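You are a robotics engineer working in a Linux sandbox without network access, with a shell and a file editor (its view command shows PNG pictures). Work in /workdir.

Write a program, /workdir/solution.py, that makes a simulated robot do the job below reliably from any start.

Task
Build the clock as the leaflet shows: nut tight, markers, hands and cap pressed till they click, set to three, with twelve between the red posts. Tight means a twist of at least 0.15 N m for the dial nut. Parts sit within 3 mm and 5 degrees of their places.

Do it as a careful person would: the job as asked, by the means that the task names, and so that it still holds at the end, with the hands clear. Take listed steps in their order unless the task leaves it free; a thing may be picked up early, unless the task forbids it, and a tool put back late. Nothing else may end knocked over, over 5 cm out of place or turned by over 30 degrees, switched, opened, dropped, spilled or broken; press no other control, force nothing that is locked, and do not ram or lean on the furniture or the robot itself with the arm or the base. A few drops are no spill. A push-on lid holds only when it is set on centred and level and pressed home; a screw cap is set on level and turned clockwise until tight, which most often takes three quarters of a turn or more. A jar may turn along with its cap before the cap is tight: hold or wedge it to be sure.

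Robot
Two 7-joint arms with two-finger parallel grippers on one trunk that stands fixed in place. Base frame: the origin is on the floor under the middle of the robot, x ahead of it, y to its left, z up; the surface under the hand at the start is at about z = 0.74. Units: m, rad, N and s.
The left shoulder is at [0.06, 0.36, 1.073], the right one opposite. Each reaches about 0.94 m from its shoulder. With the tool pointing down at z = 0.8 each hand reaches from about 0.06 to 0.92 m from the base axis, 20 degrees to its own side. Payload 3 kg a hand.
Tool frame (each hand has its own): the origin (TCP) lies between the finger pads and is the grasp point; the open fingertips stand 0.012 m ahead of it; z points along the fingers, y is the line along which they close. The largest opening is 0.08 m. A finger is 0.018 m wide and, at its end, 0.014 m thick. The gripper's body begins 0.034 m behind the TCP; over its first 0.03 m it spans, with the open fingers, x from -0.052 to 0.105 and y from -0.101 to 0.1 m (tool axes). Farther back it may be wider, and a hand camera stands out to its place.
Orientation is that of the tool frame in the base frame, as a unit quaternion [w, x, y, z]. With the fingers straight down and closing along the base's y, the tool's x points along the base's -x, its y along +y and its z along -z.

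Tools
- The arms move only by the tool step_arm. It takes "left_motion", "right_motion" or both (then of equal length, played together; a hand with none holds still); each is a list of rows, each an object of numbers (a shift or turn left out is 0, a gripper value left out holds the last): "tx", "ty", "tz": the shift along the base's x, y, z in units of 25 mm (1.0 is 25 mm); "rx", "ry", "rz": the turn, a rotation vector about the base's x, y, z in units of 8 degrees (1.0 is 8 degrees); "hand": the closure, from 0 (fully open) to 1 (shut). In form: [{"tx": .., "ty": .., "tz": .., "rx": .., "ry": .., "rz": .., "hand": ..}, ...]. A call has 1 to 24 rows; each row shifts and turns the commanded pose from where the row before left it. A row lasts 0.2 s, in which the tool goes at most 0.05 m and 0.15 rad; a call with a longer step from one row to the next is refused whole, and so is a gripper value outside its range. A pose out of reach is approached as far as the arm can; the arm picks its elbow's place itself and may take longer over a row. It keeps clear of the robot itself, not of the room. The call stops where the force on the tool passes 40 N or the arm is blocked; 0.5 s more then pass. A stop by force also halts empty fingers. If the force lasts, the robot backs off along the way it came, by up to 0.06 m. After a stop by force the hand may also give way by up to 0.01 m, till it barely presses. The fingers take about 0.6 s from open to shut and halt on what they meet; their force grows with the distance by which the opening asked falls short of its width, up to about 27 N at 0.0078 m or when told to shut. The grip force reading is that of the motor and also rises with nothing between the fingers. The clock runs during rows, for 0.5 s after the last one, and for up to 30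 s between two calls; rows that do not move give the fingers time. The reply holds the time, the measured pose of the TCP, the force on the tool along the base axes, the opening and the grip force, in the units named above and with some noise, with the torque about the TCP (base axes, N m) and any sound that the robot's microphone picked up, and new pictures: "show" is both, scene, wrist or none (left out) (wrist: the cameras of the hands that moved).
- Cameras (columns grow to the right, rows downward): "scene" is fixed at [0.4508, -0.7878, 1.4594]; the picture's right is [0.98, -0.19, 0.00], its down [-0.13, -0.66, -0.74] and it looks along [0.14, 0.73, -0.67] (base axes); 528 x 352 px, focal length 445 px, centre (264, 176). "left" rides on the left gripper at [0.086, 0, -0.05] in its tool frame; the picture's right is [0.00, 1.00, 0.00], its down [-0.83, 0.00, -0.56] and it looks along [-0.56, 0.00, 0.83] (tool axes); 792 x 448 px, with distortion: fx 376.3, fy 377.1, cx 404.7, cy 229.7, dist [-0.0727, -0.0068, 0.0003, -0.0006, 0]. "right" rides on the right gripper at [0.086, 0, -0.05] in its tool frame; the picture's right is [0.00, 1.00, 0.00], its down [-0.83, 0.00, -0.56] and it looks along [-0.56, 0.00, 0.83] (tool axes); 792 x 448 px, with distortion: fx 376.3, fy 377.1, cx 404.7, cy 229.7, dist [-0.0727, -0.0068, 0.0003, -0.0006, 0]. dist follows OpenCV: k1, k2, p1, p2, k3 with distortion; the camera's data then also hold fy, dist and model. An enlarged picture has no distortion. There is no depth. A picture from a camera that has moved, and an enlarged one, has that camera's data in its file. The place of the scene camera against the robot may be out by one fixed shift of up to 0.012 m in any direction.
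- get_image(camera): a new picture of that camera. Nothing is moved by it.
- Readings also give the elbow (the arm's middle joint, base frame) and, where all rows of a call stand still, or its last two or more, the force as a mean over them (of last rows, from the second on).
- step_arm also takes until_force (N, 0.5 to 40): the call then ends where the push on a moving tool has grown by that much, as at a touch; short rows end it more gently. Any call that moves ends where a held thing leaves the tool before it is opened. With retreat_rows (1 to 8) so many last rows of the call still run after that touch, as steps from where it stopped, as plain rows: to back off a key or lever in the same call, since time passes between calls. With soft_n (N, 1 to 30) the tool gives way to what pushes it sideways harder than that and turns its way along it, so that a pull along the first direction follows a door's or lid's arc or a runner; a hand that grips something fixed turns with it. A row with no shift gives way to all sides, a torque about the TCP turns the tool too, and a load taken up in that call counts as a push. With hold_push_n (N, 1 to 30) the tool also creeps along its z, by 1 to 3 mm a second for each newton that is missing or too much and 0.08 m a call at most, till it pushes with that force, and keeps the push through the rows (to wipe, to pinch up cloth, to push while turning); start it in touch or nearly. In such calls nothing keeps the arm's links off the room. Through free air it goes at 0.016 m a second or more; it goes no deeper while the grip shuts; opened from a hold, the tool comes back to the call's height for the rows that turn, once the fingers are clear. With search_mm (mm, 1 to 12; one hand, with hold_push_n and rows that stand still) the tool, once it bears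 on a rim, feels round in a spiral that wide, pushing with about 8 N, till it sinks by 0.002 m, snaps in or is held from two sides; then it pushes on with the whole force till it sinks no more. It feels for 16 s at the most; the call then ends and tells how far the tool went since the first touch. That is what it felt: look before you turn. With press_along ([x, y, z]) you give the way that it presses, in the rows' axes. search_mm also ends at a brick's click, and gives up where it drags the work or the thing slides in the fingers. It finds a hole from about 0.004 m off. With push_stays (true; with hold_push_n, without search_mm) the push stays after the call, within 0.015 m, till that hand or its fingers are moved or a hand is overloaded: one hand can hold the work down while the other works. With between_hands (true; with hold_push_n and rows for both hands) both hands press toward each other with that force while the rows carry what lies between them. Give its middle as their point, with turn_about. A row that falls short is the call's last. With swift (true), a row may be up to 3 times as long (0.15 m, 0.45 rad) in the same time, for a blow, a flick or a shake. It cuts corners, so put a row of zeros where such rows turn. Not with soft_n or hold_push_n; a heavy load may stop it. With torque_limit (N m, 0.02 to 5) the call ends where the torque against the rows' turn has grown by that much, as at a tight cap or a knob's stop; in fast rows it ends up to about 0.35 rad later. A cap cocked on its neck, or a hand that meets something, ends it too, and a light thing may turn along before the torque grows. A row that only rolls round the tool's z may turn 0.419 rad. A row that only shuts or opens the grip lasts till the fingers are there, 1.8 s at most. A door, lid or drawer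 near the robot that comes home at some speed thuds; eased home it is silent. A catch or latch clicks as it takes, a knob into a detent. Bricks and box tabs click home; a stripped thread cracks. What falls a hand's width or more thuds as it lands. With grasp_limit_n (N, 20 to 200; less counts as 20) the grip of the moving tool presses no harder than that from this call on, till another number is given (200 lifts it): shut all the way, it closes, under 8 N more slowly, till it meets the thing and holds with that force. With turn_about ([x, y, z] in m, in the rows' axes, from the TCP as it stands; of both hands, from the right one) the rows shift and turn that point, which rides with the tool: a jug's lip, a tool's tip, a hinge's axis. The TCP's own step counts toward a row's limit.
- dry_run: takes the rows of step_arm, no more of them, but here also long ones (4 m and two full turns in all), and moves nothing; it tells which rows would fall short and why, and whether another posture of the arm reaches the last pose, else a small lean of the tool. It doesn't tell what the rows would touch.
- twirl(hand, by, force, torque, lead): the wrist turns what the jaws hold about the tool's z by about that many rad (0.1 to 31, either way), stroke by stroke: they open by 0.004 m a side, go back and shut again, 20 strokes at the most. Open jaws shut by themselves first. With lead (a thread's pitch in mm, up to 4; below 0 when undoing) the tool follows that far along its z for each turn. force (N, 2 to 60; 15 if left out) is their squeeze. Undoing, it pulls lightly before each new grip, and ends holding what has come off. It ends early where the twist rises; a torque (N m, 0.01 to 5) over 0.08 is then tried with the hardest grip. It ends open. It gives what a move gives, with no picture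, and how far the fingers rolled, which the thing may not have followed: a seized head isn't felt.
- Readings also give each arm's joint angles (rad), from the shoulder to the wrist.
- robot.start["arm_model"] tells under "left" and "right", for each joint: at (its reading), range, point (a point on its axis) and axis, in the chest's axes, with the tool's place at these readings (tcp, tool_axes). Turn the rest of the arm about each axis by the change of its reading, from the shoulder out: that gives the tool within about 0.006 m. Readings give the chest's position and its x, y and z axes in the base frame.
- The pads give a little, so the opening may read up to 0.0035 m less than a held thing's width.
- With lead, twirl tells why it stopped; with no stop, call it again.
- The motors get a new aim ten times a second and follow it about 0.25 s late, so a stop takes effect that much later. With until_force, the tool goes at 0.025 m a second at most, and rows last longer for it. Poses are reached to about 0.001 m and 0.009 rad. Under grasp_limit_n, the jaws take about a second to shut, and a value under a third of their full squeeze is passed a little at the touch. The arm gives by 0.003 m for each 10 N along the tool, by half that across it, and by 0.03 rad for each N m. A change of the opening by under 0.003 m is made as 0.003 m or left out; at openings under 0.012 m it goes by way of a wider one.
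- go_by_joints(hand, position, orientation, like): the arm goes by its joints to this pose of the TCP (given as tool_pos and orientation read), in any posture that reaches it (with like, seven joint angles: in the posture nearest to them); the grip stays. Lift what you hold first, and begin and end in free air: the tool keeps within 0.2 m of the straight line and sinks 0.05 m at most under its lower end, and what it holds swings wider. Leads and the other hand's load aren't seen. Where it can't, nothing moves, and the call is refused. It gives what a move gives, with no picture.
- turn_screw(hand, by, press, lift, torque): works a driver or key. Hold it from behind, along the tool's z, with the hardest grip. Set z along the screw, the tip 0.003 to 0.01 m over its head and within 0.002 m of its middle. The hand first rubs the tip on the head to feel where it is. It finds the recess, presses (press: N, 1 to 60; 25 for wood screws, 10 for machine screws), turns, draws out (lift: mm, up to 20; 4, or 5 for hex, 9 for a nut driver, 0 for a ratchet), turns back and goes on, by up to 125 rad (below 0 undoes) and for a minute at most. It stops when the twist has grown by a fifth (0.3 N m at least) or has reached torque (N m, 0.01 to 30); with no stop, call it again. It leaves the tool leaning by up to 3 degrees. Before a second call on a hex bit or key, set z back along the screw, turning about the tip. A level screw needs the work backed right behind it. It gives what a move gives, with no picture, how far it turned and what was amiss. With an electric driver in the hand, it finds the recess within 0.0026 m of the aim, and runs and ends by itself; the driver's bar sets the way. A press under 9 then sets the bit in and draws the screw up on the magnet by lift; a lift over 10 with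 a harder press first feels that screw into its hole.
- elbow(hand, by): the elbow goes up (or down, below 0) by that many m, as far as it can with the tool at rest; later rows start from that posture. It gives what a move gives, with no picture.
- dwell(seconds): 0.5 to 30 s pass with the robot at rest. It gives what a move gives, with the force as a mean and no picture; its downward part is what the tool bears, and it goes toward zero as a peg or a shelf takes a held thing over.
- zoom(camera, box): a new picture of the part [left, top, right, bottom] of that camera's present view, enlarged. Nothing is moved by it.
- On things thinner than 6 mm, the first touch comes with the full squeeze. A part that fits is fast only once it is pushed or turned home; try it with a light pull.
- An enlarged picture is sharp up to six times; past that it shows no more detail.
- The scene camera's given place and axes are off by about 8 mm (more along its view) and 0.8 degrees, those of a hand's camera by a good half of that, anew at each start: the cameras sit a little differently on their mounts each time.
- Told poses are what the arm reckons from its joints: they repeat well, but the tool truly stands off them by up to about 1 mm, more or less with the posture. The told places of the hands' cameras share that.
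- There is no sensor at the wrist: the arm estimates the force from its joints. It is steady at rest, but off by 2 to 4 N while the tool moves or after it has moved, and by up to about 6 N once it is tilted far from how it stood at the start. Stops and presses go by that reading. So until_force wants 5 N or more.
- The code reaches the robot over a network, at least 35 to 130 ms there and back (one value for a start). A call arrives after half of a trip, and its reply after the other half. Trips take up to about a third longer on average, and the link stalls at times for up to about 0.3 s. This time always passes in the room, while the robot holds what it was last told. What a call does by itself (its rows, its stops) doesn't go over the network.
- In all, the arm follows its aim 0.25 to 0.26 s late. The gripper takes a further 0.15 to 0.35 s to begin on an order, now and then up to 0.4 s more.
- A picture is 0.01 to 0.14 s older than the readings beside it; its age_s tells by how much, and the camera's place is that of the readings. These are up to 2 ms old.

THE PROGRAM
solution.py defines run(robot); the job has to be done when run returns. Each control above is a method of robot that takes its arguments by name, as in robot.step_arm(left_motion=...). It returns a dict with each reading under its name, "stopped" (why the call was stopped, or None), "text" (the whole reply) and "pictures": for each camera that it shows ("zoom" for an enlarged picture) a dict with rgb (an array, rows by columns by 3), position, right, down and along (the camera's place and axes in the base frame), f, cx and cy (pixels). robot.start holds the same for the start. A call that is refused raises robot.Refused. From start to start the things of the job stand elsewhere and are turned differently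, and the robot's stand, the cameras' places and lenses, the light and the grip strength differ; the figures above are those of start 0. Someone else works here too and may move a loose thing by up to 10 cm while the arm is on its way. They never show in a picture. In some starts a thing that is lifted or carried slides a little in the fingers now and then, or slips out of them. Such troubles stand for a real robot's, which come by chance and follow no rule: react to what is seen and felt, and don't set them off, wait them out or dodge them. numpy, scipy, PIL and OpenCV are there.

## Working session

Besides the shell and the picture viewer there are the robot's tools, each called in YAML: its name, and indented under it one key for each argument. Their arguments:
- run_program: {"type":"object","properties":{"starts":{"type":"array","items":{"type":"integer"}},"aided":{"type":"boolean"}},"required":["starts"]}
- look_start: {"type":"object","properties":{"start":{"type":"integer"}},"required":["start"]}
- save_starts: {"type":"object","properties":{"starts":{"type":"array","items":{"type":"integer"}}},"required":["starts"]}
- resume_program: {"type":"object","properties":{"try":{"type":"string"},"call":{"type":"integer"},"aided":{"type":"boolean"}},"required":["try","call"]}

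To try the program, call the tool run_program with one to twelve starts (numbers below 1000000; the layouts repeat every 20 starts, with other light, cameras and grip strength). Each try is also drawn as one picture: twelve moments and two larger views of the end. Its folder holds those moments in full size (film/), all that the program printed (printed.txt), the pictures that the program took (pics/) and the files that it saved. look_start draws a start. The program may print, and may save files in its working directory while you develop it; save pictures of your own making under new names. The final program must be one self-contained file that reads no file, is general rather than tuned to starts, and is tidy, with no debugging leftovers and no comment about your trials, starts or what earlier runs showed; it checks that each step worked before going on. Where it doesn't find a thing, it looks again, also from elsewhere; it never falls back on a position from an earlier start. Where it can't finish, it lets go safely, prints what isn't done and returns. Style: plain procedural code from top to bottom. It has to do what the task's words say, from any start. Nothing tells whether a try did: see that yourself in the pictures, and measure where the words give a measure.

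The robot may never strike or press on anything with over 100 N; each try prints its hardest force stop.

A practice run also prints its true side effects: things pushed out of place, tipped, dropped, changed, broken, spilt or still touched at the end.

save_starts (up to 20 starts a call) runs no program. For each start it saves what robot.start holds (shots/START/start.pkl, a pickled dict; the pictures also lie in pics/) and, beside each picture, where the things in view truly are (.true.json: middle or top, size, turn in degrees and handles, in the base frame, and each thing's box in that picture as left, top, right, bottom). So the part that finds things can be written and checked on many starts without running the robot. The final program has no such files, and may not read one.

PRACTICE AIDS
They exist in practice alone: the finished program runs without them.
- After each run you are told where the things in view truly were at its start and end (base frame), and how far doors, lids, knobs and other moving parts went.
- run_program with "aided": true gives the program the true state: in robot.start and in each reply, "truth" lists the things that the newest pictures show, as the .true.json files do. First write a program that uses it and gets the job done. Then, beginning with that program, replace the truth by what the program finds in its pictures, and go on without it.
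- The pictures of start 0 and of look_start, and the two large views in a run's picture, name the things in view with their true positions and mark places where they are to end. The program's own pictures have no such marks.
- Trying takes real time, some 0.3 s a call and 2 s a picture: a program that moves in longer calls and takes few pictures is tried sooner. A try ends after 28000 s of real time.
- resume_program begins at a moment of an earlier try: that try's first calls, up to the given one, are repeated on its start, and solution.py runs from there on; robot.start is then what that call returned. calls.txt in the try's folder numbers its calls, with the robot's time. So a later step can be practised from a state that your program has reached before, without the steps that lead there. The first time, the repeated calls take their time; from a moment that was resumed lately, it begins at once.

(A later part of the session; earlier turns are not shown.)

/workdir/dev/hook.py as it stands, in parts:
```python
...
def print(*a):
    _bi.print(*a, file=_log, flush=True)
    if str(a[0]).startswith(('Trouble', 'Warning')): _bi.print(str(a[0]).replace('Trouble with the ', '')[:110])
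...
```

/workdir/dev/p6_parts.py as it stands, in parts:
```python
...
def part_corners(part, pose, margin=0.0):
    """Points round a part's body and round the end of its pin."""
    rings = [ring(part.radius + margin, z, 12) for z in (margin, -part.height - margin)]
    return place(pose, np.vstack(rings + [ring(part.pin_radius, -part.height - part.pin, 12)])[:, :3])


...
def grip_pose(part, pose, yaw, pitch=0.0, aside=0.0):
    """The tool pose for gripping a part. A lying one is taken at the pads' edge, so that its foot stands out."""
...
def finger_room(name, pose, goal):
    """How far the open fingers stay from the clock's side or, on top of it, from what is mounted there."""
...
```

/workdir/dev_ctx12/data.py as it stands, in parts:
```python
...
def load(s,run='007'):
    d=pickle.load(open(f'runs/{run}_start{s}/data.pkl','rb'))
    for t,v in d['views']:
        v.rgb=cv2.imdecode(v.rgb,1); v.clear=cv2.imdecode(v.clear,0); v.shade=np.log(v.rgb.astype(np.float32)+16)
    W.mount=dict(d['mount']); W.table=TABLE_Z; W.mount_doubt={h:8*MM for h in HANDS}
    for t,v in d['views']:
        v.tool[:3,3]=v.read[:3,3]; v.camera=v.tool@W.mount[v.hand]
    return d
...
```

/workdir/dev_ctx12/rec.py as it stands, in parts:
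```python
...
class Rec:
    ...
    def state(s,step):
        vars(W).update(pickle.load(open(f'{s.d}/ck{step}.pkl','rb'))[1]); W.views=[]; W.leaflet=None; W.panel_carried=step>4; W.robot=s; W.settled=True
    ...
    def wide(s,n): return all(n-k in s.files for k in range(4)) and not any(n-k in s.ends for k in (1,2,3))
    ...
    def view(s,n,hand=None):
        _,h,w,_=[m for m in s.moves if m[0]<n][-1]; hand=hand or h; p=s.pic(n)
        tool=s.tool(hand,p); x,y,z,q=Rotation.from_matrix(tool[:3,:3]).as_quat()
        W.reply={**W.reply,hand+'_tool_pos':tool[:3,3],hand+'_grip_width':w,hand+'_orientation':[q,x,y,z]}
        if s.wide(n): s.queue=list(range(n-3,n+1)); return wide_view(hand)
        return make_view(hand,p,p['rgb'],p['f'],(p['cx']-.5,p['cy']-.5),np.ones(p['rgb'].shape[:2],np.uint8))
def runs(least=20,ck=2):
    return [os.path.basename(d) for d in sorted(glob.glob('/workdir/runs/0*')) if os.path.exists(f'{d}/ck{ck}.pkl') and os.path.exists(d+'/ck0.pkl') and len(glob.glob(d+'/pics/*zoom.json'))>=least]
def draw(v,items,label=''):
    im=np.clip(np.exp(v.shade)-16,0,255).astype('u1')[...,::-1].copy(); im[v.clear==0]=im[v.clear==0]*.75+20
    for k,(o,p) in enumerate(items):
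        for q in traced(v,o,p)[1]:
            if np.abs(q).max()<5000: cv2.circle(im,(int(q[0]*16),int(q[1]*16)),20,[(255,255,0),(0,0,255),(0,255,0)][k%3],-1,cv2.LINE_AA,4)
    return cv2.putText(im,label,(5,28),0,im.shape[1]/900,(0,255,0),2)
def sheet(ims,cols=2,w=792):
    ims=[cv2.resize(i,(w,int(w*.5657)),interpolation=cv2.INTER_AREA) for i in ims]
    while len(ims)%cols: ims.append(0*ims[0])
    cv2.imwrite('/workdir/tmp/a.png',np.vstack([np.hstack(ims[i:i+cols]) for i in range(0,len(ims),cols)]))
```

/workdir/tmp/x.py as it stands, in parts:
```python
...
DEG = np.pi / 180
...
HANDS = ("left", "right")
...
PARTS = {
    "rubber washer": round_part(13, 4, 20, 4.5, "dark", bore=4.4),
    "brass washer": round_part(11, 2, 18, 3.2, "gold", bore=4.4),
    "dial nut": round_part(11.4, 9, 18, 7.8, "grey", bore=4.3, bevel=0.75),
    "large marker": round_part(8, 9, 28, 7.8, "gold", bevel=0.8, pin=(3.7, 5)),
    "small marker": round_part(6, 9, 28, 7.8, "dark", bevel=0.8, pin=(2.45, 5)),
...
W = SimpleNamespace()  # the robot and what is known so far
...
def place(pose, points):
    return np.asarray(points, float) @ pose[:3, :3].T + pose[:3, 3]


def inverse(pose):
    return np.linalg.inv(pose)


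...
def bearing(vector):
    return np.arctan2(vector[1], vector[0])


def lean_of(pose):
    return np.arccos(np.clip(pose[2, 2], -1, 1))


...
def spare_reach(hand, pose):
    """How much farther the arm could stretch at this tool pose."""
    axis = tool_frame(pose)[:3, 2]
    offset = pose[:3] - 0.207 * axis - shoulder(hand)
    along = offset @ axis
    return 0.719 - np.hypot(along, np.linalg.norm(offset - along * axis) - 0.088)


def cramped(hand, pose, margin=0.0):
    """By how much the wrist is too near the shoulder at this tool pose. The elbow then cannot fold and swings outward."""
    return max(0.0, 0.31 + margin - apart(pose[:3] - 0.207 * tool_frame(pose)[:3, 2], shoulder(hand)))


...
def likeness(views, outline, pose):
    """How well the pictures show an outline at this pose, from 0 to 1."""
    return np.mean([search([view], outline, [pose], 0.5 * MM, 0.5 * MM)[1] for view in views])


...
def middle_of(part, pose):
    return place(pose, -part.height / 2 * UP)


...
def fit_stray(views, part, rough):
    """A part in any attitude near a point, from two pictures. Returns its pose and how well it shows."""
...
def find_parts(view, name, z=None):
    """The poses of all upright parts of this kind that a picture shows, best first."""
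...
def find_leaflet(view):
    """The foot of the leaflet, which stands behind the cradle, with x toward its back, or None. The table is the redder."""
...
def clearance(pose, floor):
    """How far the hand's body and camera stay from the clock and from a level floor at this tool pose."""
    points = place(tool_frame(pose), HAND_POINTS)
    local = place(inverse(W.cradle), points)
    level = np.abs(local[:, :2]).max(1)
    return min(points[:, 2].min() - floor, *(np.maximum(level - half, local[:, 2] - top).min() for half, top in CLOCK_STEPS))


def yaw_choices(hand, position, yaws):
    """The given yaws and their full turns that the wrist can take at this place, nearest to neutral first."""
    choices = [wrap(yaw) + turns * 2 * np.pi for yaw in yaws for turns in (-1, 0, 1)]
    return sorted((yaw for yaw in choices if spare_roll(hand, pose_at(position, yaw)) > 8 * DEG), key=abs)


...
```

```bash
cd /workdir; cat dev/p6b_mount.py dev/p9_run.py
```

```text
# ---------------------------------------------------------------- keeping track of the clock, whose cradle is loose

def shaft_point(height):
    return place(W.movement, [0, 0, height])


def hole_point(hour):
    return place(W.panel, hole_places()[hour])


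def seat_point(name):
    """Where the middle of a part's foot belongs."""
    return hole_point(W.hour) if PARTS[name].pin else shaft_point(SEATS[name])


def hand_for(point, preferred="left"):
    if W.held is not None:
        return W.held.hand
    return preferred if spare_reach(preferred, pose_at(point + 14 * MM * UP)) > 15 * MM else other(preferred)


def follow_clock(pose, former):
    """Moves all that is known of the clock on the table as one of its parts was seen to have moved."""
    now, before = (upright(np.r_[seen[:2, 3], 0], bearing(seen[:, 0])) for seen in (pose, former))
    change = now @ inverse(before)
    W.cradle, W.movement, W.panel = change @ W.cradle, change @ W.movement, change @ W.panel


def measure_dial(hand, point):
    """Measures the dial about a point, past what the hand may hold. Returns the picture."""
    view = hide_held(close_view(hand, point, 85 * MM))
    pose = search([view], dial_outline, turned(W.panel, np.arange(-3, 4) * DEG), 8 * MM, 0.7 * MM)[0]
    pose, seen = fit([view], dial_outline, pose, doubts(2 * MM, MM, DEG))
    print("   dial", (pose - W.panel)[:3, 3] * 1000, round(seen, 2))
    if seen < 0.5:
        raise Trouble("the panel is not where it was")
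    follow_clock(pose, W.panel)
    W.panel = pose
    return view


def measure_shaft(views, outline):
    """Measures where the shaft stands. With the panel on, the dial has been measured first."""
    pose = search(views, outline, [W.movement], (1.6 if W.panel_seated else 5) * MM, 0.4 * MM)[0]
    pose, seen = fit(views, outline, pose, doubts(MM, 0.3 * MM), 0.6 * MM)
    print("   shaft", (pose - W.movement)[:3, 3] * 1000, round(seen, 2), round(likeness(views, outline, pose), 2))
    if seen > 0.45:
        follow_clock(pose, W.movement)
    elif not W.panel_seated:
        raise Trouble("the shaft is not where it was")


def part_at(hand, name):
    """Looks whether a part stands on its seat or a little above it. Returns the pose of its foot, or None."""
    part, highest = without_blade(PARTS[name]), (10 if name == "dial nut" else 5) * MM
    outline = partial(round_outline, part)
    for yaw in (0, -60 * DEG):
        travel(hand, pose_at(seat_point(name) + 62 * MM * UP, yaw))
        if W.panel_seated:
            measure_dial(hand, seat_point(name))
        view = close_view(hand, [seat_point(name), seat_point(name) + 30 * MM * UP], part.radius + 10 * MM)
        if SEATS.get(name, 1) < SEATS["hour hand"]:
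            measure_shaft([view], partial(shaft_outline, above=SEATS[name] + part.height + highest - 3 * MM))
        foot = seat_point(name)
        poses = [upright(foot + (part.height + up) * UP) for up in np.arange(-1.5 * MM, highest, 0.4 * MM)]
        pose = search([view], outline, poses, 1.2 * MM, 0.4 * MM, [heading(yaw + np.pi / 2), np.zeros(3)])[0]
        pose, seen = fit([view], outline, pose, doubts(0.3 * MM, MM), 0.7 * MM)
        print("   sits", (pose[:3, 3] - foot - part.height * UP) * 1000, round(seen, 2), round(likeness([view], outline, pose), 2))
        if seen > 0.45 and tint_fits(view, name, pose):
            return pose @ frame(-part.height * UP)
    return None


def already_there(hand, name):
    """Whether an earlier attempt has left the part in its place. A marker is also checked for lying across its hole."""
    there = W.attempt > 0 and W.held is None and part_at(hand, name) is not None
    if there and PARTS[name].pin and not W.clicked:
        W.lost = seat_point(name)
        pose = examine(hand, name, W.lost + PARTS[name].height / 2 * UP)
        there = pose is None or is_upright(PARTS[name], pose)
    W.lost, W.clicked = (None, W.clicked) if there else (W.lost, False)
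    return there


def view_dial(hand, yaws):
    """Measures the dial from high up, at the handiest of these yaws. Returns the picture."""
    poses = [viewpoint(hand, W.panel[:3, 3], 0.25, yaw, 15 * DEG) for yaw in yaw_choices(hand, W.panel[:3, 3], yaws)]
    travel(hand, max(poses, key=lambda pose: min(spare_reach(hand, pose), 10 * MM) - cramped(hand, pose)))
    set_jaws(hand, FULL_OPENING)
    return measure_dial(hand, W.panel[:3, 3])


def pointing_to(hour):
    return bearing(W.cradle[:, 0]) - hour * np.pi / 6


def blade_error(view, name):
    """The angle by which one of the clock's hands, which may droop, has to turn to point to its hour."""
    part, pointing = PARTS[name], pointing_to(HOURS[name])
    outline = partial(blade_outline, part)
    levels = turned(upright(seat_point(name) + part.height * UP, pointing), np.arange(-60, 61) * DEG)
    poses = [tipped(pose, droop * DEG * pose[:3, 1], -part.height / 2 * UP) for pose in levels for droop in (0, 3, 6, 9)]
    pose = search([view], outline, poses, 0, 0.6 * MM)[0]
    pose, seen = fit([view], outline, pose, doubts(0.3 * MM, MM, 3 * DEG, 2 * DEG))
    print("   blade", round(wrap(bearing(pose[:, 0]) - pointing) / DEG, 1), "droop", round(-np.arcsin(pose[2, 0]) / DEG, 1), round(seen, 2), round(likeness([view], outline, pose), 2))
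    if seen < 0.4:
        raise Trouble(f"the {name} is not to be seen on the shaft")
    return wrap(pointing - bearing(pose[:, 0]))


# ---------------------------------------------------------------- putting parts on the shaft

def blade_yaw(pointing):
    """The tool's yaw over the clock at which the held hand points this way."""
    hand = W.held.hand
    yaw = pointing - bearing((TOOL_DOWN @ W.held.pose[:3, :3])[:, 0])
    choices = [wrap(yaw) + turns * 2 * np.pi for turns in (-1, 0, 1)]
    return max(choices, key=lambda choice: spare_roll(hand, pose_at(W.movement[:3, 3], choice)))


def over_shaft(pointing=None):
    """Brings the held part just over the shaft's tip, measuring both. Returns the tool pose that has it on its seat."""
    hand, name, views = W.held.hand, W.held.name, []
    part, yaw = PARTS[name], 0.0 if pointing is None else blade_yaw(pointing)
    aside = max((yaw - 50 * DEG, yaw + 50 * DEG), key=lambda look: spare_roll(hand, pose_at(W.movement[:3, 3], look)))
    for look in (aside, yaw):
        beside = 13 * MM * bool(len(part.blade)) * heading(look + np.pi / 2)
        (move if views else travel)(hand, tool_with(shaft_point(SHAFT[-1][1]) + 12 * MM * UP + beside, look))
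        if W.panel_seated and not views:
            measure_dial(hand, W.panel[:3, 3])
        tip = place(tool_now(hand) @ W.held.pose, [part_size(part), 0, -part.height])
        views.append(close_view(hand, [shaft_point(SEATS[name] - 8 * MM), held_point(), tip], part.radius + 7 * MM))
        measure_held(views[-1])
    measure_shaft(views, partial(stack_outline, name))
    yaw = 0.0 if pointing is None else blade_yaw(pointing)
    move(hand, tool_with(shaft_point(SHAFT[-1][1] + 2.5 * MM), yaw), 0.05)
    return tool_with(seat_point(name), yaw)


def slide_on(hand, goal, slack, caught=0.0):
    """Lowers the held part to within some slack of its seat, feeling for the opening if it bears on a rim.
    Otherwise it is lifted off again, unless it is low enough to have been caught."""
    def within(height):
        print("   down", (pose_now(hand) - goal)[:3] * 1000)
        return W.clicked or pose_now(hand)[2] < goal[2] + height

    touch_down(hand, goal[2] - 2.5 * MM, step=1.5 * MM)
    if within(slack):
        return
    push(hand, 8, search_mm=2.5)
    if not within(min(slack, 4 * MM)):
        touch_down(hand, goal[2] - 2.5 * MM, step=1.5 * MM)
    if within(max(slack, caught)):
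        return
    rise(hand)
    W.held.spoiled = W.attempt % 2 == 1
    raise Trouble(f"the {W.held.name} does not go on")


def press_with_fingers(hand, name, force):
    """Presses on a part's top with the fingertips, which stand to both sides of the shaft if it goes through."""
    part = PARTS[name]
    pose = pose_at(seat_point(name) + (part.height + FINGERTIP) * UP)
    set_jaws(hand, 6 * MM if len(part.blade) else 3 * part.bore)
    travel(hand, raised(pose, 20 * MM))
    touch_down(hand, pose[2] - 3 * MM, step=1.2 * MM)
    push(hand, force)
    print("   top press", (pose_now(hand) - pose)[:3] * 1000, W.clicked)
    lift(hand, 30 * MM)


def fit_washer(name):
    hand = hand_for(shaft_point(SHAFT[-1][1]))
    if not already_there(hand, name):
        fetch(name, hand)
        slide_on(hand, over_shaft(), SHAFT[0][1] - SEATS[name] - 3 * MM)
        let_go()
    for _ in range(2):
        pose = part_at(hand, name)
        if pose is not None and pose[2, 3] < seat_point(name)[2] + 2.5 * MM:
            return
        press_with_fingers(hand, name, 6)
    W.lost = seat_point(name)
    raise Trouble(f"the {name} does not lie flat in its place")


def nut_is_tight(hand):
    """Whether a short further turn meets a twist well over the one asked for."""
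    width = 2 * PARTS["dial nut"].radius
    if spare_roll(hand, W.aim[hand] - np.r_[0, 0, 0, 30 * DEG, 0, 0]) < 0:
        move(hand, W.aim[hand] + np.r_[0, 0, 0, 45 * DEG, 0, 0])
    gripped, start = grip(hand, width), W.aim[hand].copy()
    stopped = play({hand: [start - np.r_[0, 0, 0, angle, 0, 0] for angle in np.arange(3, 16, 3) * DEG]}, torque_limit=NUT_TWIST)
    print("   twist", round((pose_now(hand) - start)[3] / DEG, 1), bool(stopped))
    return gripped and stopped is not None and "torque" in stopped


def twirl(hand, angle, lead):
    """Turns the nut clockwise stroke by stroke. Returns whether the twist has risen."""
    stopped = note(W.robot.twirl(hand=hand, by=angle, force=15, torque=NUT_TWIST, lead=lead / MM))["stopped"]
    follow_wrist(hand)
    return "twist" in (stopped or "")


def tighten_nut():
    """Starts the nut on its thread and runs it down, taking it afresh where it stands after every few turns."""
    hand, name = hand_for(shaft_point(SHAFT[-1][1])), "dial nut"
    part, tight = PARTS[name], False
    if not already_there(hand, name):
        fetch(name, hand)
        slide_on(hand, over_shaft(), 8.2 * MM, 13 * MM)
        W.held = None
        twirl(hand, 12, NUT_PITCH)
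        lift(hand, 30 * MM)
    for _ in range(7):
        pose = part_at(hand, name)
        if pose is None:
            W.lost = seat_point(name)
            raise Trouble("the dial nut is not on the bush")
        left = max(pose[2, 3] - seat_point(name)[2], 0.0)
        if tight and left < 2.5 * MM:
            return
        set_jaws(hand, 2 * part.radius + 10 * MM)
        move(hand, grip_pose(part, upright(seat_point(name) + (part.height + left / 2) * UP), W.aim[hand][3]), 0.05)
        tight = (twirl(hand, 31, NUT_PITCH / 2) or left < 1.5 * MM) and nut_is_tight(hand)
        set_jaws(hand, 2 * part.radius + 10 * MM)
        lift(hand, 30 * MM)
    raise Trouble("the dial nut does not come tight")


def turn_hand(hand, name, angle):
    """Turns a hand by its hub while it is still loose on the shaft."""
    part, seat = PARTS[name], seat_point(name)
    yaws = yaw_choices(hand, seat, pointing_to(HOURS[name]) - angle + np.array([0, np.pi]))
    yaw = next((yaw for yaw in yaws if spare_roll(hand, pose_at(seat, yaw + angle)) > 3 * DEG), yaws[0])
    goal = grip_pose(part, upright(seat + (part.height + MM) * UP), yaw)
    set_jaws(hand, 2 * part.radius + 8 * MM)
    travel(hand, raised(goal, 30 * MM))
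    touch_down(hand, goal[2], step=3 * MM)
    set_jaws(hand, 0)
    play(lines({hand: W.aim[hand] + np.r_[0, 0, 0, angle, 0, 0]}, 0.03), torque_limit=0.25)
    set_jaws(hand, 2 * part.radius + 8 * MM)
    lift(hand, 30 * MM)


def fit_hand(name, preferred):
    """A hand may turn in the jaws and is fast once it has clicked, so it is pressed home only when it is seen to point right.
    The look goes along its blade, which droops while it is loose."""
    hand, hour = hand_for(shaft_point(SHAFT[-1][1]), preferred), HOURS[name]
    if not already_there(hand, name):
        fetch(name, hand, pointing_to(hour))
        slide_on(hand, over_shaft(pointing_to(hour)), 3 * MM)
        let_go()
    for _ in range(6):
        if W.clicked:
            return
        error = blade_error(view_dial(hand, pointing_to(hour) + np.array([0, np.pi])), name)
        if abs(error) > (1.5 + W.attempt / 2) * DEG:
            turn_hand(hand, name, error)
        else:
            press_with_fingers(hand, name, 30)
    if not W.clicked:
        raise Trouble(f"the {name} does not click home at {hour}")


def click_home(hand, name):
    """Presses the held part home, and then with the fingertips if it has not clicked."""
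    if W.held is not None:
        push(hand, 20)
        print("   pushed", W.clicked)
        let_go()
    for force in (28, 30, 30):
        if W.clicked:
            return
        if part_at(hand, name) is None:
            W.lost = seat_point(name)
            raise Trouble(f"the {name} is not in its place")
        press_with_fingers(hand, name, force)
    if not W.clicked:
        raise Trouble(f"the {name} does not click")


def fit_cap():
    hand, name = hand_for(shaft_point(SHAFT[-1][1])), "cap"
    if not already_there(hand, name):
        fetch(name, hand)
        slide_on(hand, over_shaft(), 2.2 * MM)
    click_home(hand, name)


# ---------------------------------------------------------------- the markers

def over_hole(hour):
    """Brings the held marker just over its hole, measuring both. Returns the tool pose that has it on its seat."""
    hand, part = W.held.hand, PARTS[W.held.name]
    travel(hand, tool_with(hole_point(hour) + 60 * MM * UP, 0.0))
    measure_dial(hand, hole_point(hour))
    move(hand, tool_with(hole_point(hour) + (part.pin + 10 * MM) * UP, 0.0))
    view = close_view(hand, [hole_point(hour), held_point()], 14 * MM)
    measure_held(view)
    outline = partial(hole_outline, hole_kind(hour))
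    hole = search([view], outline, [upright(hole_point(hour))], 2 * MM, 0.3 * MM)[0]
    hole, seen = fit([view], outline, hole, doubts(MM, 0.3 * MM), 0.6 * MM)
    print("   hole", hour, (hole[:3, 3] - hole_point(hour)) * 1000, round(seen, 2))
    middle = (hole[:3, 3] + hole_point(hour)) / 2 if seen > 0.45 else hole_point(hour)
    move(hand, tool_with(middle + (part.pin + 2 * MM) * UP, 0.0), 0.03)
    return tool_with(middle, 0.0)


def set_marker(name):
    """Sets a marker into one of the empty holes of its size, those beside the left hand's spare spot last."""
    if W.attempt == 0:
        empty = [hour for hour in range(12) if hole_kind(hour) == name and hour not in W.filled]
        W.hour = max(empty, key=lambda hour: apart(hole_point(hour), spare_spot("left")))
    hand = hand_for(hole_point(W.hour))
    if not already_there(hand, name):
        fetch(name, hand)
        slide_on(hand, over_hole(W.hour), 2.3 * MM)
    click_home(hand, name)
    W.filled.add(W.hour)


# ---------------------------------------------------------------- the job

def lift_hands():
    """Takes both hands up; one that holds nothing opens first."""
    rest()
    for hand in HANDS:
        follow_wrist(hand)
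        if W.aim[hand][2] < W.table + CARRY - 3 * MM and (W.held is None or W.held.hand != hand):
            set_jaws(hand, min(opening(hand) + 8 * MM, FULL_OPENING))
        rise(hand)
        if np.abs(W.aim[hand][4:]).max() > 30 * DEG:
            move(hand, roomy(hand, pose_at(W.aim[hand][:3], W.aim[hand][3])))


def regroup():
    """After a trouble: the hands up, and a fresh look at where the clock stands."""
    W.views.clear()
    lift_hands()
    if W.cradle is not None:
        measure_cradle(W.held.hand if W.held else hand_for(W.cradle[:3, 3] + 0.1 * UP))


def inspect_clock():
    """Checks from above that the markers and the cap are in their places and that the hands show three o'clock."""
    view = view_dial(hand_for(shaft_point(SHAFT[-1][1])), (np.array([0, 20, -20]) + (0, 40, -40)[W.attempt % 3]) * DEG)
    for name, foot in [(hole_kind(hour), hole_point(hour)) for hour in range(12)] + [("cap", seat_point("cap"))]:
        part = PARTS[name]
        score = search([view], partial(round_outline, part), [upright(foot + part.height * UP)], 2 * MM, 0.5 * MM)[1]
        print("   final", name[:3], round(score, 2))
        if score < 0.35:
            raise Trouble(f"a {name} is not in its place")
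    for name, hour in HOURS.items():
        error = abs(blade_error(view, name))
        print(f"The {name} is {error / DEG:.1f} degrees off {hour}.")
        if error > 5 * DEG:
            raise Trouble(f"the {name} does not point to {hour}")


def troubles():
    """What may end an attempt. The last two arise when a picture leaves nothing to fit or no pose is left to choose from."""
    return Trouble, W.robot.Refused, ValueError, IndexError


def persist(name, step):
    """Tries a step until it has worked. Returns whether it has."""
    W.clicked = False
    for W.attempt in range(6):
        try:
            if W.attempt:
                regroup()
            step()
            return True
        except troubles() as trouble:
            print(f"Trouble with the {name}: {trouble}")
    return False


STEPS = [("right camera's calibration", partial(calibrate, "right")),
         ("left camera's calibration", partial(calibrate, "left")),
         ("movement", seat_movement),
         ("rubber washer", partial(fit_washer, "rubber washer")),
         ("panel", seat_panel),
         ("brass washer", partial(fit_washer, "brass washer")),
         ("dial nut", tighten_nut),
         *[(f"large marker {count + 1}", partial(set_marker, "large marker")) for count in range(4)],
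         *[(f"small marker {count + 1}", partial(set_marker, "small marker")) for count in range(8)],
         ("hour hand", partial(fit_hand, "hour hand", "right")),
         ("minute hand", partial(fit_hand, "minute hand", "left")),
         ("cap", fit_cap),
         ("last look at the clock", inspect_clock)]


def stand_back():
    """Sets down what a hand may still hold, and takes both hands away from the clock."""
    def free_hand():
        if W.held is not None and W.held.name == "movement":
            touch_down(W.held.hand, W.table + FINGERTIP + CASE_HEIGHT, step=4 * MM)
            let_go()
        elif W.held is not None:
            set_down()

    for action in (free_hand, free_hand, lift_hands, partial(park, "left"), partial(park, "right")):
        try:
            action()
        except troubles() as trouble:
            print(f"Trouble in standing back: {trouble}")


def run(robot):
    begin(robot)
    undone = [name for name, _ in dropwhile(lambda step: persist(*step), STEPS)]
    stand_back()
    print("Not done: " + ", ".join(undone) if undone else "The clock is built and set to three.")
```

```bash
cd /workdir; cat > dev/t63.py <<'EOF'
exec(open('/workdir/dev/rec.py').read())
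r=Rec('078_start226'); r.state(18)
print('table',W.table,'cradle',W.cradle[:3,3],bearing(W.cradle[:,0])/DEG)
for n in (513,682,688,719,768,713,707):
    try:
        v=r.view(n)
    except Exception as e: print(n,e); continue
    t=time.time(); lf=find_leaflet(v); print(n,v.hand,'leaflet',None if lf is None else (lf[:3,3],bearing(lf[:,0])/DEG),round(time.time()-t,2))
    print('  ',[(np.round(p[:3,3]*1000),round(likeness([v],partial(round_outline,PARTS['small marker']),p),2)) for p in find_parts(v,'small marker')])
vs=[r.view(804),r.view(808)]
part=PARTS['small marker']
pose,score=fit_stray(vs,part,np.array([.502,.009,.758])); print(middle_of(part,pose),lean_of(pose)/DEG,bearing(-pose[:,2])/DEG,score, place(inverse(W.cradle),middle_of(part,pose))*1000)
sheet([draw(v,[(partial(round_outline,part),pose)]) for v in vs])
W.examined=None
floor=part_corners(part,pose)[:,2].min()
for hand in HANDS:
  for yaw in yaw_choices(hand,pose[:3,3],bearing(-pose[:,2])+np.arange(0,360,45)*DEG):
    for pitch,aside in [(0,0),(15,0),(-15,0),(22,0),(-22,0),(30,0),(-30,0),(40,0),(0,-5e-3),(0,5e-3)]:
        g=grip_pose(part,pose,yaw,pitch*DEG,aside)
        c=clearance(g,floor); f=finger_room('small marker',pose,g)
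        if c>-8e-3 and f>-8e-3: print(hand,round(yaw/DEG),pitch,aside,round(c*1000,1),round(f*1000,1),round(spare_reach(hand,g)*1000),round(cramped(hand,g)*1000))
EOF
python3 dev/t63.py
```

```text
table 0.7399935685590542 cradle [ 0.52 -0.11  0.74] -100.35203723168483
513 left leaflet None 0.87
   [(array([443., 122., 767.]), np.float64(0.95)), (array([443., 168., 768.]), np.float64(0.94)), (array([399., 214., 768.]), np.float64(0.93)), (array([399., 169., 767.]), np.float64(0.93)), (array([399., 122., 767.]), np.float64(0.92)), (array([ 600., -190.,  768.]), np.float64(0.67)), (array([494.,  11., 768.]), np.float64(0.62)), (array([ 564., -217.,  768.]), np.float64(0.62))]
682 left leaflet (array([ 0.68, -0.11,  0.74]), np.float64(4.0)) 0.94
   [(array([501., -36., 768.]), np.float64(0.96)), (array([ 591., -167.,  768.]), np.float64(0.95)), (array([ 555., -191.,  768.]), np.float64(0.94)), (array([ 450., -141.,  768.]), np.float64(0.94)), (array([583., -52., 768.]), np.float64(0.93)), (array([ 474., -176.,  768.]), np.float64(0.9))]
688 left leaflet (array([ 0.68, -0.11,  0.74]), np.float64(4.5)) 0.94
   [(array([ 575., -176.,  768.]), np.float64(0.92)), (array([589., -94., 768.]), np.float64(0.87)), (array([ 538., -199.,  768.]), np.float64(0.84)), (array([482., -44., 768.]), np.float64(0.82)), (array([565., -59., 768.]), np.float64(0.82))]
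719 right leaflet (array([ 0.68, -0.11,  0.74]), np.float64(4.5)) 0.97
   [(array([588., -74., 768.]), np.float64(0.93)), (array([564., -39., 768.]), np.float64(0.92)), (array([ 573., -156.,  768.]), np.float64(0.92)), (array([482., -24., 768.]), np.float64(0.9)), (array([ 538., -180.,  768.]), np.float64(0.85)), (array([ 856., -221.,  768.]), np.float64(0.84)), (array([885., -77., 768.]), np.float64(0.7))]
768 left leaflet (array([ 0.74, -0.11,  0.74]), np.float64(-1.0)) 0.93
   [(array([ 574., -174.,  768.]), np.float64(0.91)), (array([588., -93., 768.]), np.float64(0.88)), (array([ 539., -200.,  768.]), np.float64(0.85)), (array([564., -59., 768.]), np.float64(0.8)), (array([483., -44., 768.]), np.float64(0.79)), (array([ 938., -274.,  768.]), np.float64(0.68))]
713 right leaflet (array([ 0.68, -0.11,  0.74]), np.float64(4.5)) 0.94
   [(array([500., -30., 768.]), np.float64(0.96)), (array([ 590., -161.,  768.]), np.float64(0.95)), (array([605., -80., 768.]), np.float64(0.95)), (array([ 449., -136.,  768.]), np.float64(0.95)), (array([581., -46., 768.]), np.float64(0.94)), (array([ 556., -185.,  768.]), np.float64(0.93)), (array([ 475., -171.,  768.]), np.float64(0.86))]
707 right leaflet (array([ 0.68, -0.11,  0.74]), np.float64(4.5)) 0.96
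   [(array([591., -44., 768.]), np.float64(0.96)), (array([ 577., -126.,  768.]), np.float64(0.95)), (array([568., -10., 768.]), np.float64(0.93)), (array([ 541., -151.,  768.]), np.float64(0.93)), (array([ 459., -134.,  768.]), np.float64(0.74)), (array([ 829., -216.,  768.]), np.float64(0.56))]
[0.5  0.01 0.75] 92.36780384168661 -7.853361349937045 0.5333406448839471 [-109.81  -37.73    5.49]
```

View /workdir/tmp/a.png

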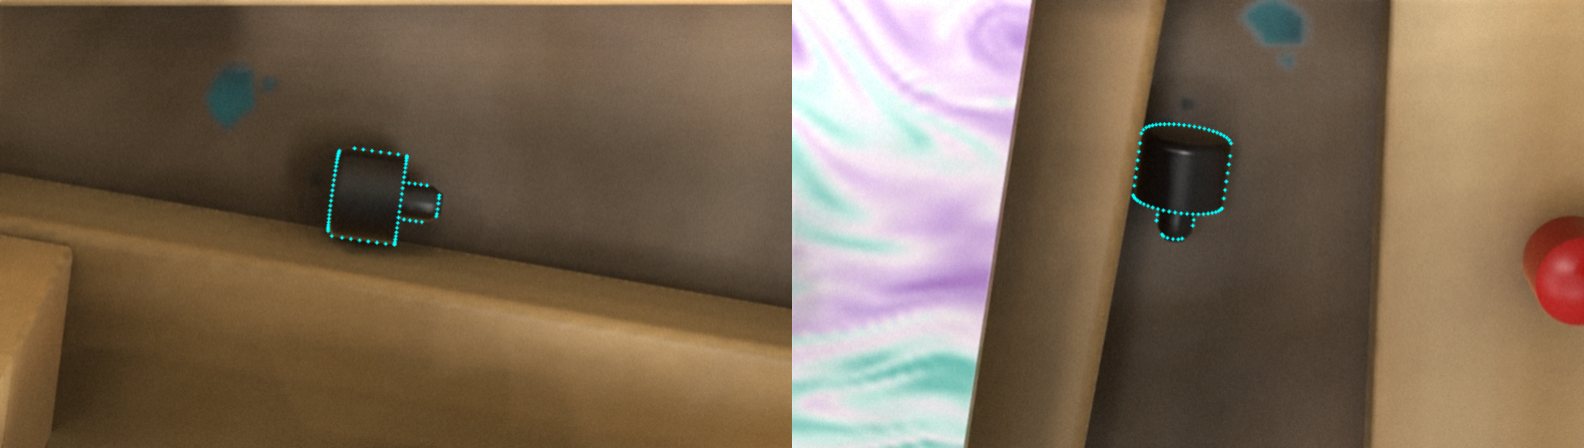

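```bash
cd /workdir; ls shots | head -30; ls shots/1 shots/1/pics; python3 - <<'EOF'
import json,glob,numpy as np
for s in range(20):
    d={}
    for f in glob.glob(f'shots/{s}/**/*.true.json',recursive=True):
        j=json.load(open(f)); j=j if isinstance(j,list) else j.get('things',j)
        for t in j:
            d.setdefault(t['name'],[]).append(t)
    if s==0: print({k:v[0] for k,v in d.items() if 'leaf' in k or 'tray' in k or 'cradle' in k}); print(list(d))
EOF
grep -n -A8 "def leaflet_outline" dev/p2_vision.py
```

```text
0
1
10
11
12
13
14
15
16
17
18
19
2
3
4
5
6
7
8
9
shots/1:
pics
start.pkl

shots/1/pics:
000_left.json
000_left.png
000_left.true.json
000_right.json
000_right.png
000_right.true.json
000_scene.json
000_scene.png
000_scene.true.json
{'clock cradle': {'name': 'clock cradle', 'centre': [0.66, -0.115, 0.772], 'size': [0.206, 0.206, 0.063], 'yaw': -81.0, 'tilt': 0, 'foot_top_z': [0.74, 0.803], 'box': [242, 147, 366, 250]}}
['clock cradle', 'clock movement', 'rubber washer', 'poured panel', 'brass washer', 'dial nut', 'large marker', 'small marker']
193:def leaflet_outline(eye):
194-    """A stretch of the edge on which the leaflet stands."""
195-    return segment((0, -0.15, 0), (0, 0.15, 0), 60)
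196-
197-
198-def clock_outline(eye):
199-    """The cradle with the panel in it."""
200-    top = (SEAT + PANEL_THICKNESS) * UP
201-    return np.vstack([guides_outline(eye), carried(frame(top), dial_outline(eye - top))])
```

```bash
cd /workdir; cat > dev/t64.py <<'EOF'
exec(open('/workdir/dev/rec.py').read())
import collections
by=collections.defaultdict(list)
for run in runs(20,7):
    by[int(run.split('start')[1])%20].append(run)
for lay in sorted(by):
    for run in by[lay][::-1]:
        try:
            r=Rec(run)
            if 0 not in r.steps or 22 not in r.steps: continue
            d=pickle.load(open(f'{r.d}/ck22.pkl','rb'))[1]
            r.state(7)
            lfs=[]
            for n in [n for n in r.ends if n in r.files and r.wide(n)][:7]:
                v=r.view(n); lf=find_leaflet(v)
                if lf is not None: lfs.append(lf)
            homes=d['homes']
            c=W.cradle[:3,3]
            print(lay,run,'cradle',np.round(c[:2]*1000),'leaf',[(round((l[0,3]-c[0])*1000),round(bearing(l[:,0])/DEG)) for l in lfs],'maxx',round(max(p[0,3]-c[0] for p in homes.values())*1000), {k[:4]:tuple(np.round((p[:2,3]-c[:2])*1000).astype(int).tolist()) for k,p in homes.items() if p[0,3]-c[0]>0.06})
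            break
        except Exception as e: print(run,'err',repr(e)[:80])
EOF
timeout 560 python3 dev/t64.py
```

```text
0 067_start200 cradle [ 659. -114.] leaf [(188, 2), (192, 4)] maxx 78 {'minu': (78, 288)}
1 067_start201 cradle [483. -16.] leaf [(236, 0), (236, 0), (236, 0), (236, 0), (234, 0), (236, 0)] maxx 135 {'rubb': (66, 317), 'bras': (65, 262), 'dial': (64, 207), 'minu': (135, 277), 'cap': (63, 162)}
2 067_start202 cradle [590. -66.] leaf [(170, 1), (166, 3), (166, 3), (166, 3), (166, 2), (168, 3)] maxx 97 {'dial': (70, 178), 'minu': (97, 275)}
3 058_start163 cradle [636. -62.] leaf [(262, 9)] maxx 148 {'rubb': (77, 323), 'bras': (78, 269), 'dial': (79, 214), 'minu': (148, 284), 'cap': (80, 167)}
4 078_start224 cradle [678.  -3.] leaf [] maxx 36 {}
5 077_start225 cradle [681. -64.] leaf [(174, 0)] maxx 40 {}
6 066_start186 cradle [ 514. -107.] leaf [(164, 5), (164, 4), (164, 4), (164, 4), (164, 4), (164, 5), (164, 4)] maxx 40 {}
7 078_start247 cradle [ 569. -125.] leaf [(232, -9), (232, -9), (238, -10), (232, -9)] maxx 109 {'minu': (109, 301)}
8 078_start228 cradle [ 594. -129.] leaf [(252, 4)] maxx 136 {'rubb': (66, 343), 'bras': (67, 289), 'minu': (136, 304), 'cap': (66, 189)}
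9 077_start209 cradle [ 652. -121.] leaf [(188, 4), (186, 4), (188, 4)] maxx 96 {'minu': (96, 291)}
10 077_start210 cradle [ 511. -119.] leaf [(210, 6), (208, 7), (208, 6), (210, 6)] maxx 106 {'minu': (106, 240)}
11 077_start211 cradle [ 619. -106.] leaf [(168, -1), (166, 0), (168, -2), (164, 0), (168, -2), (168, -1), (168, -2)] maxx 70 {'minu': (70, 262)}
12 077_start212 cradle [ 591. -118.] leaf [(180, 4), (180, 3), (180, 4)] maxx 92 {'minu': (92, 273)}
13 077_start213 cradle [583. -86.] leaf [(196, 4), (196, 4), (196, 4), (198, 4)] maxx 97 {'minu': (97, 261)}
14 078_start234 cradle [593. -47.] leaf [] maxx 8 {}
15 067_start195 cradle [ 602. -171.] leaf [(160, -4), (164, -4), (164, -4)] maxx 93 {'minu': (93, 348)}
16 067_start196 cradle [520. -57.] leaf [(248, -6), (248, -6), (248, -6), (248, -6), (246, -6), (248, -6)] maxx 109 {'minu': (109, 283)}
17 078_start217 cradle [627.  10.] leaf [] maxx 65 {'minu': (65, 243)}
18 078_start218 cradle [572. -77.] leaf [(232, 8), (230, 9), (232, 8), (228, 8)] maxx 98 {'minu': (98, 267)}
19 078_start219 cradle [ 488. -111.] leaf [(186, 4), (186, 4), (188, 4), (186, 4)] maxx 115 {'minu': (115, 288)}
```

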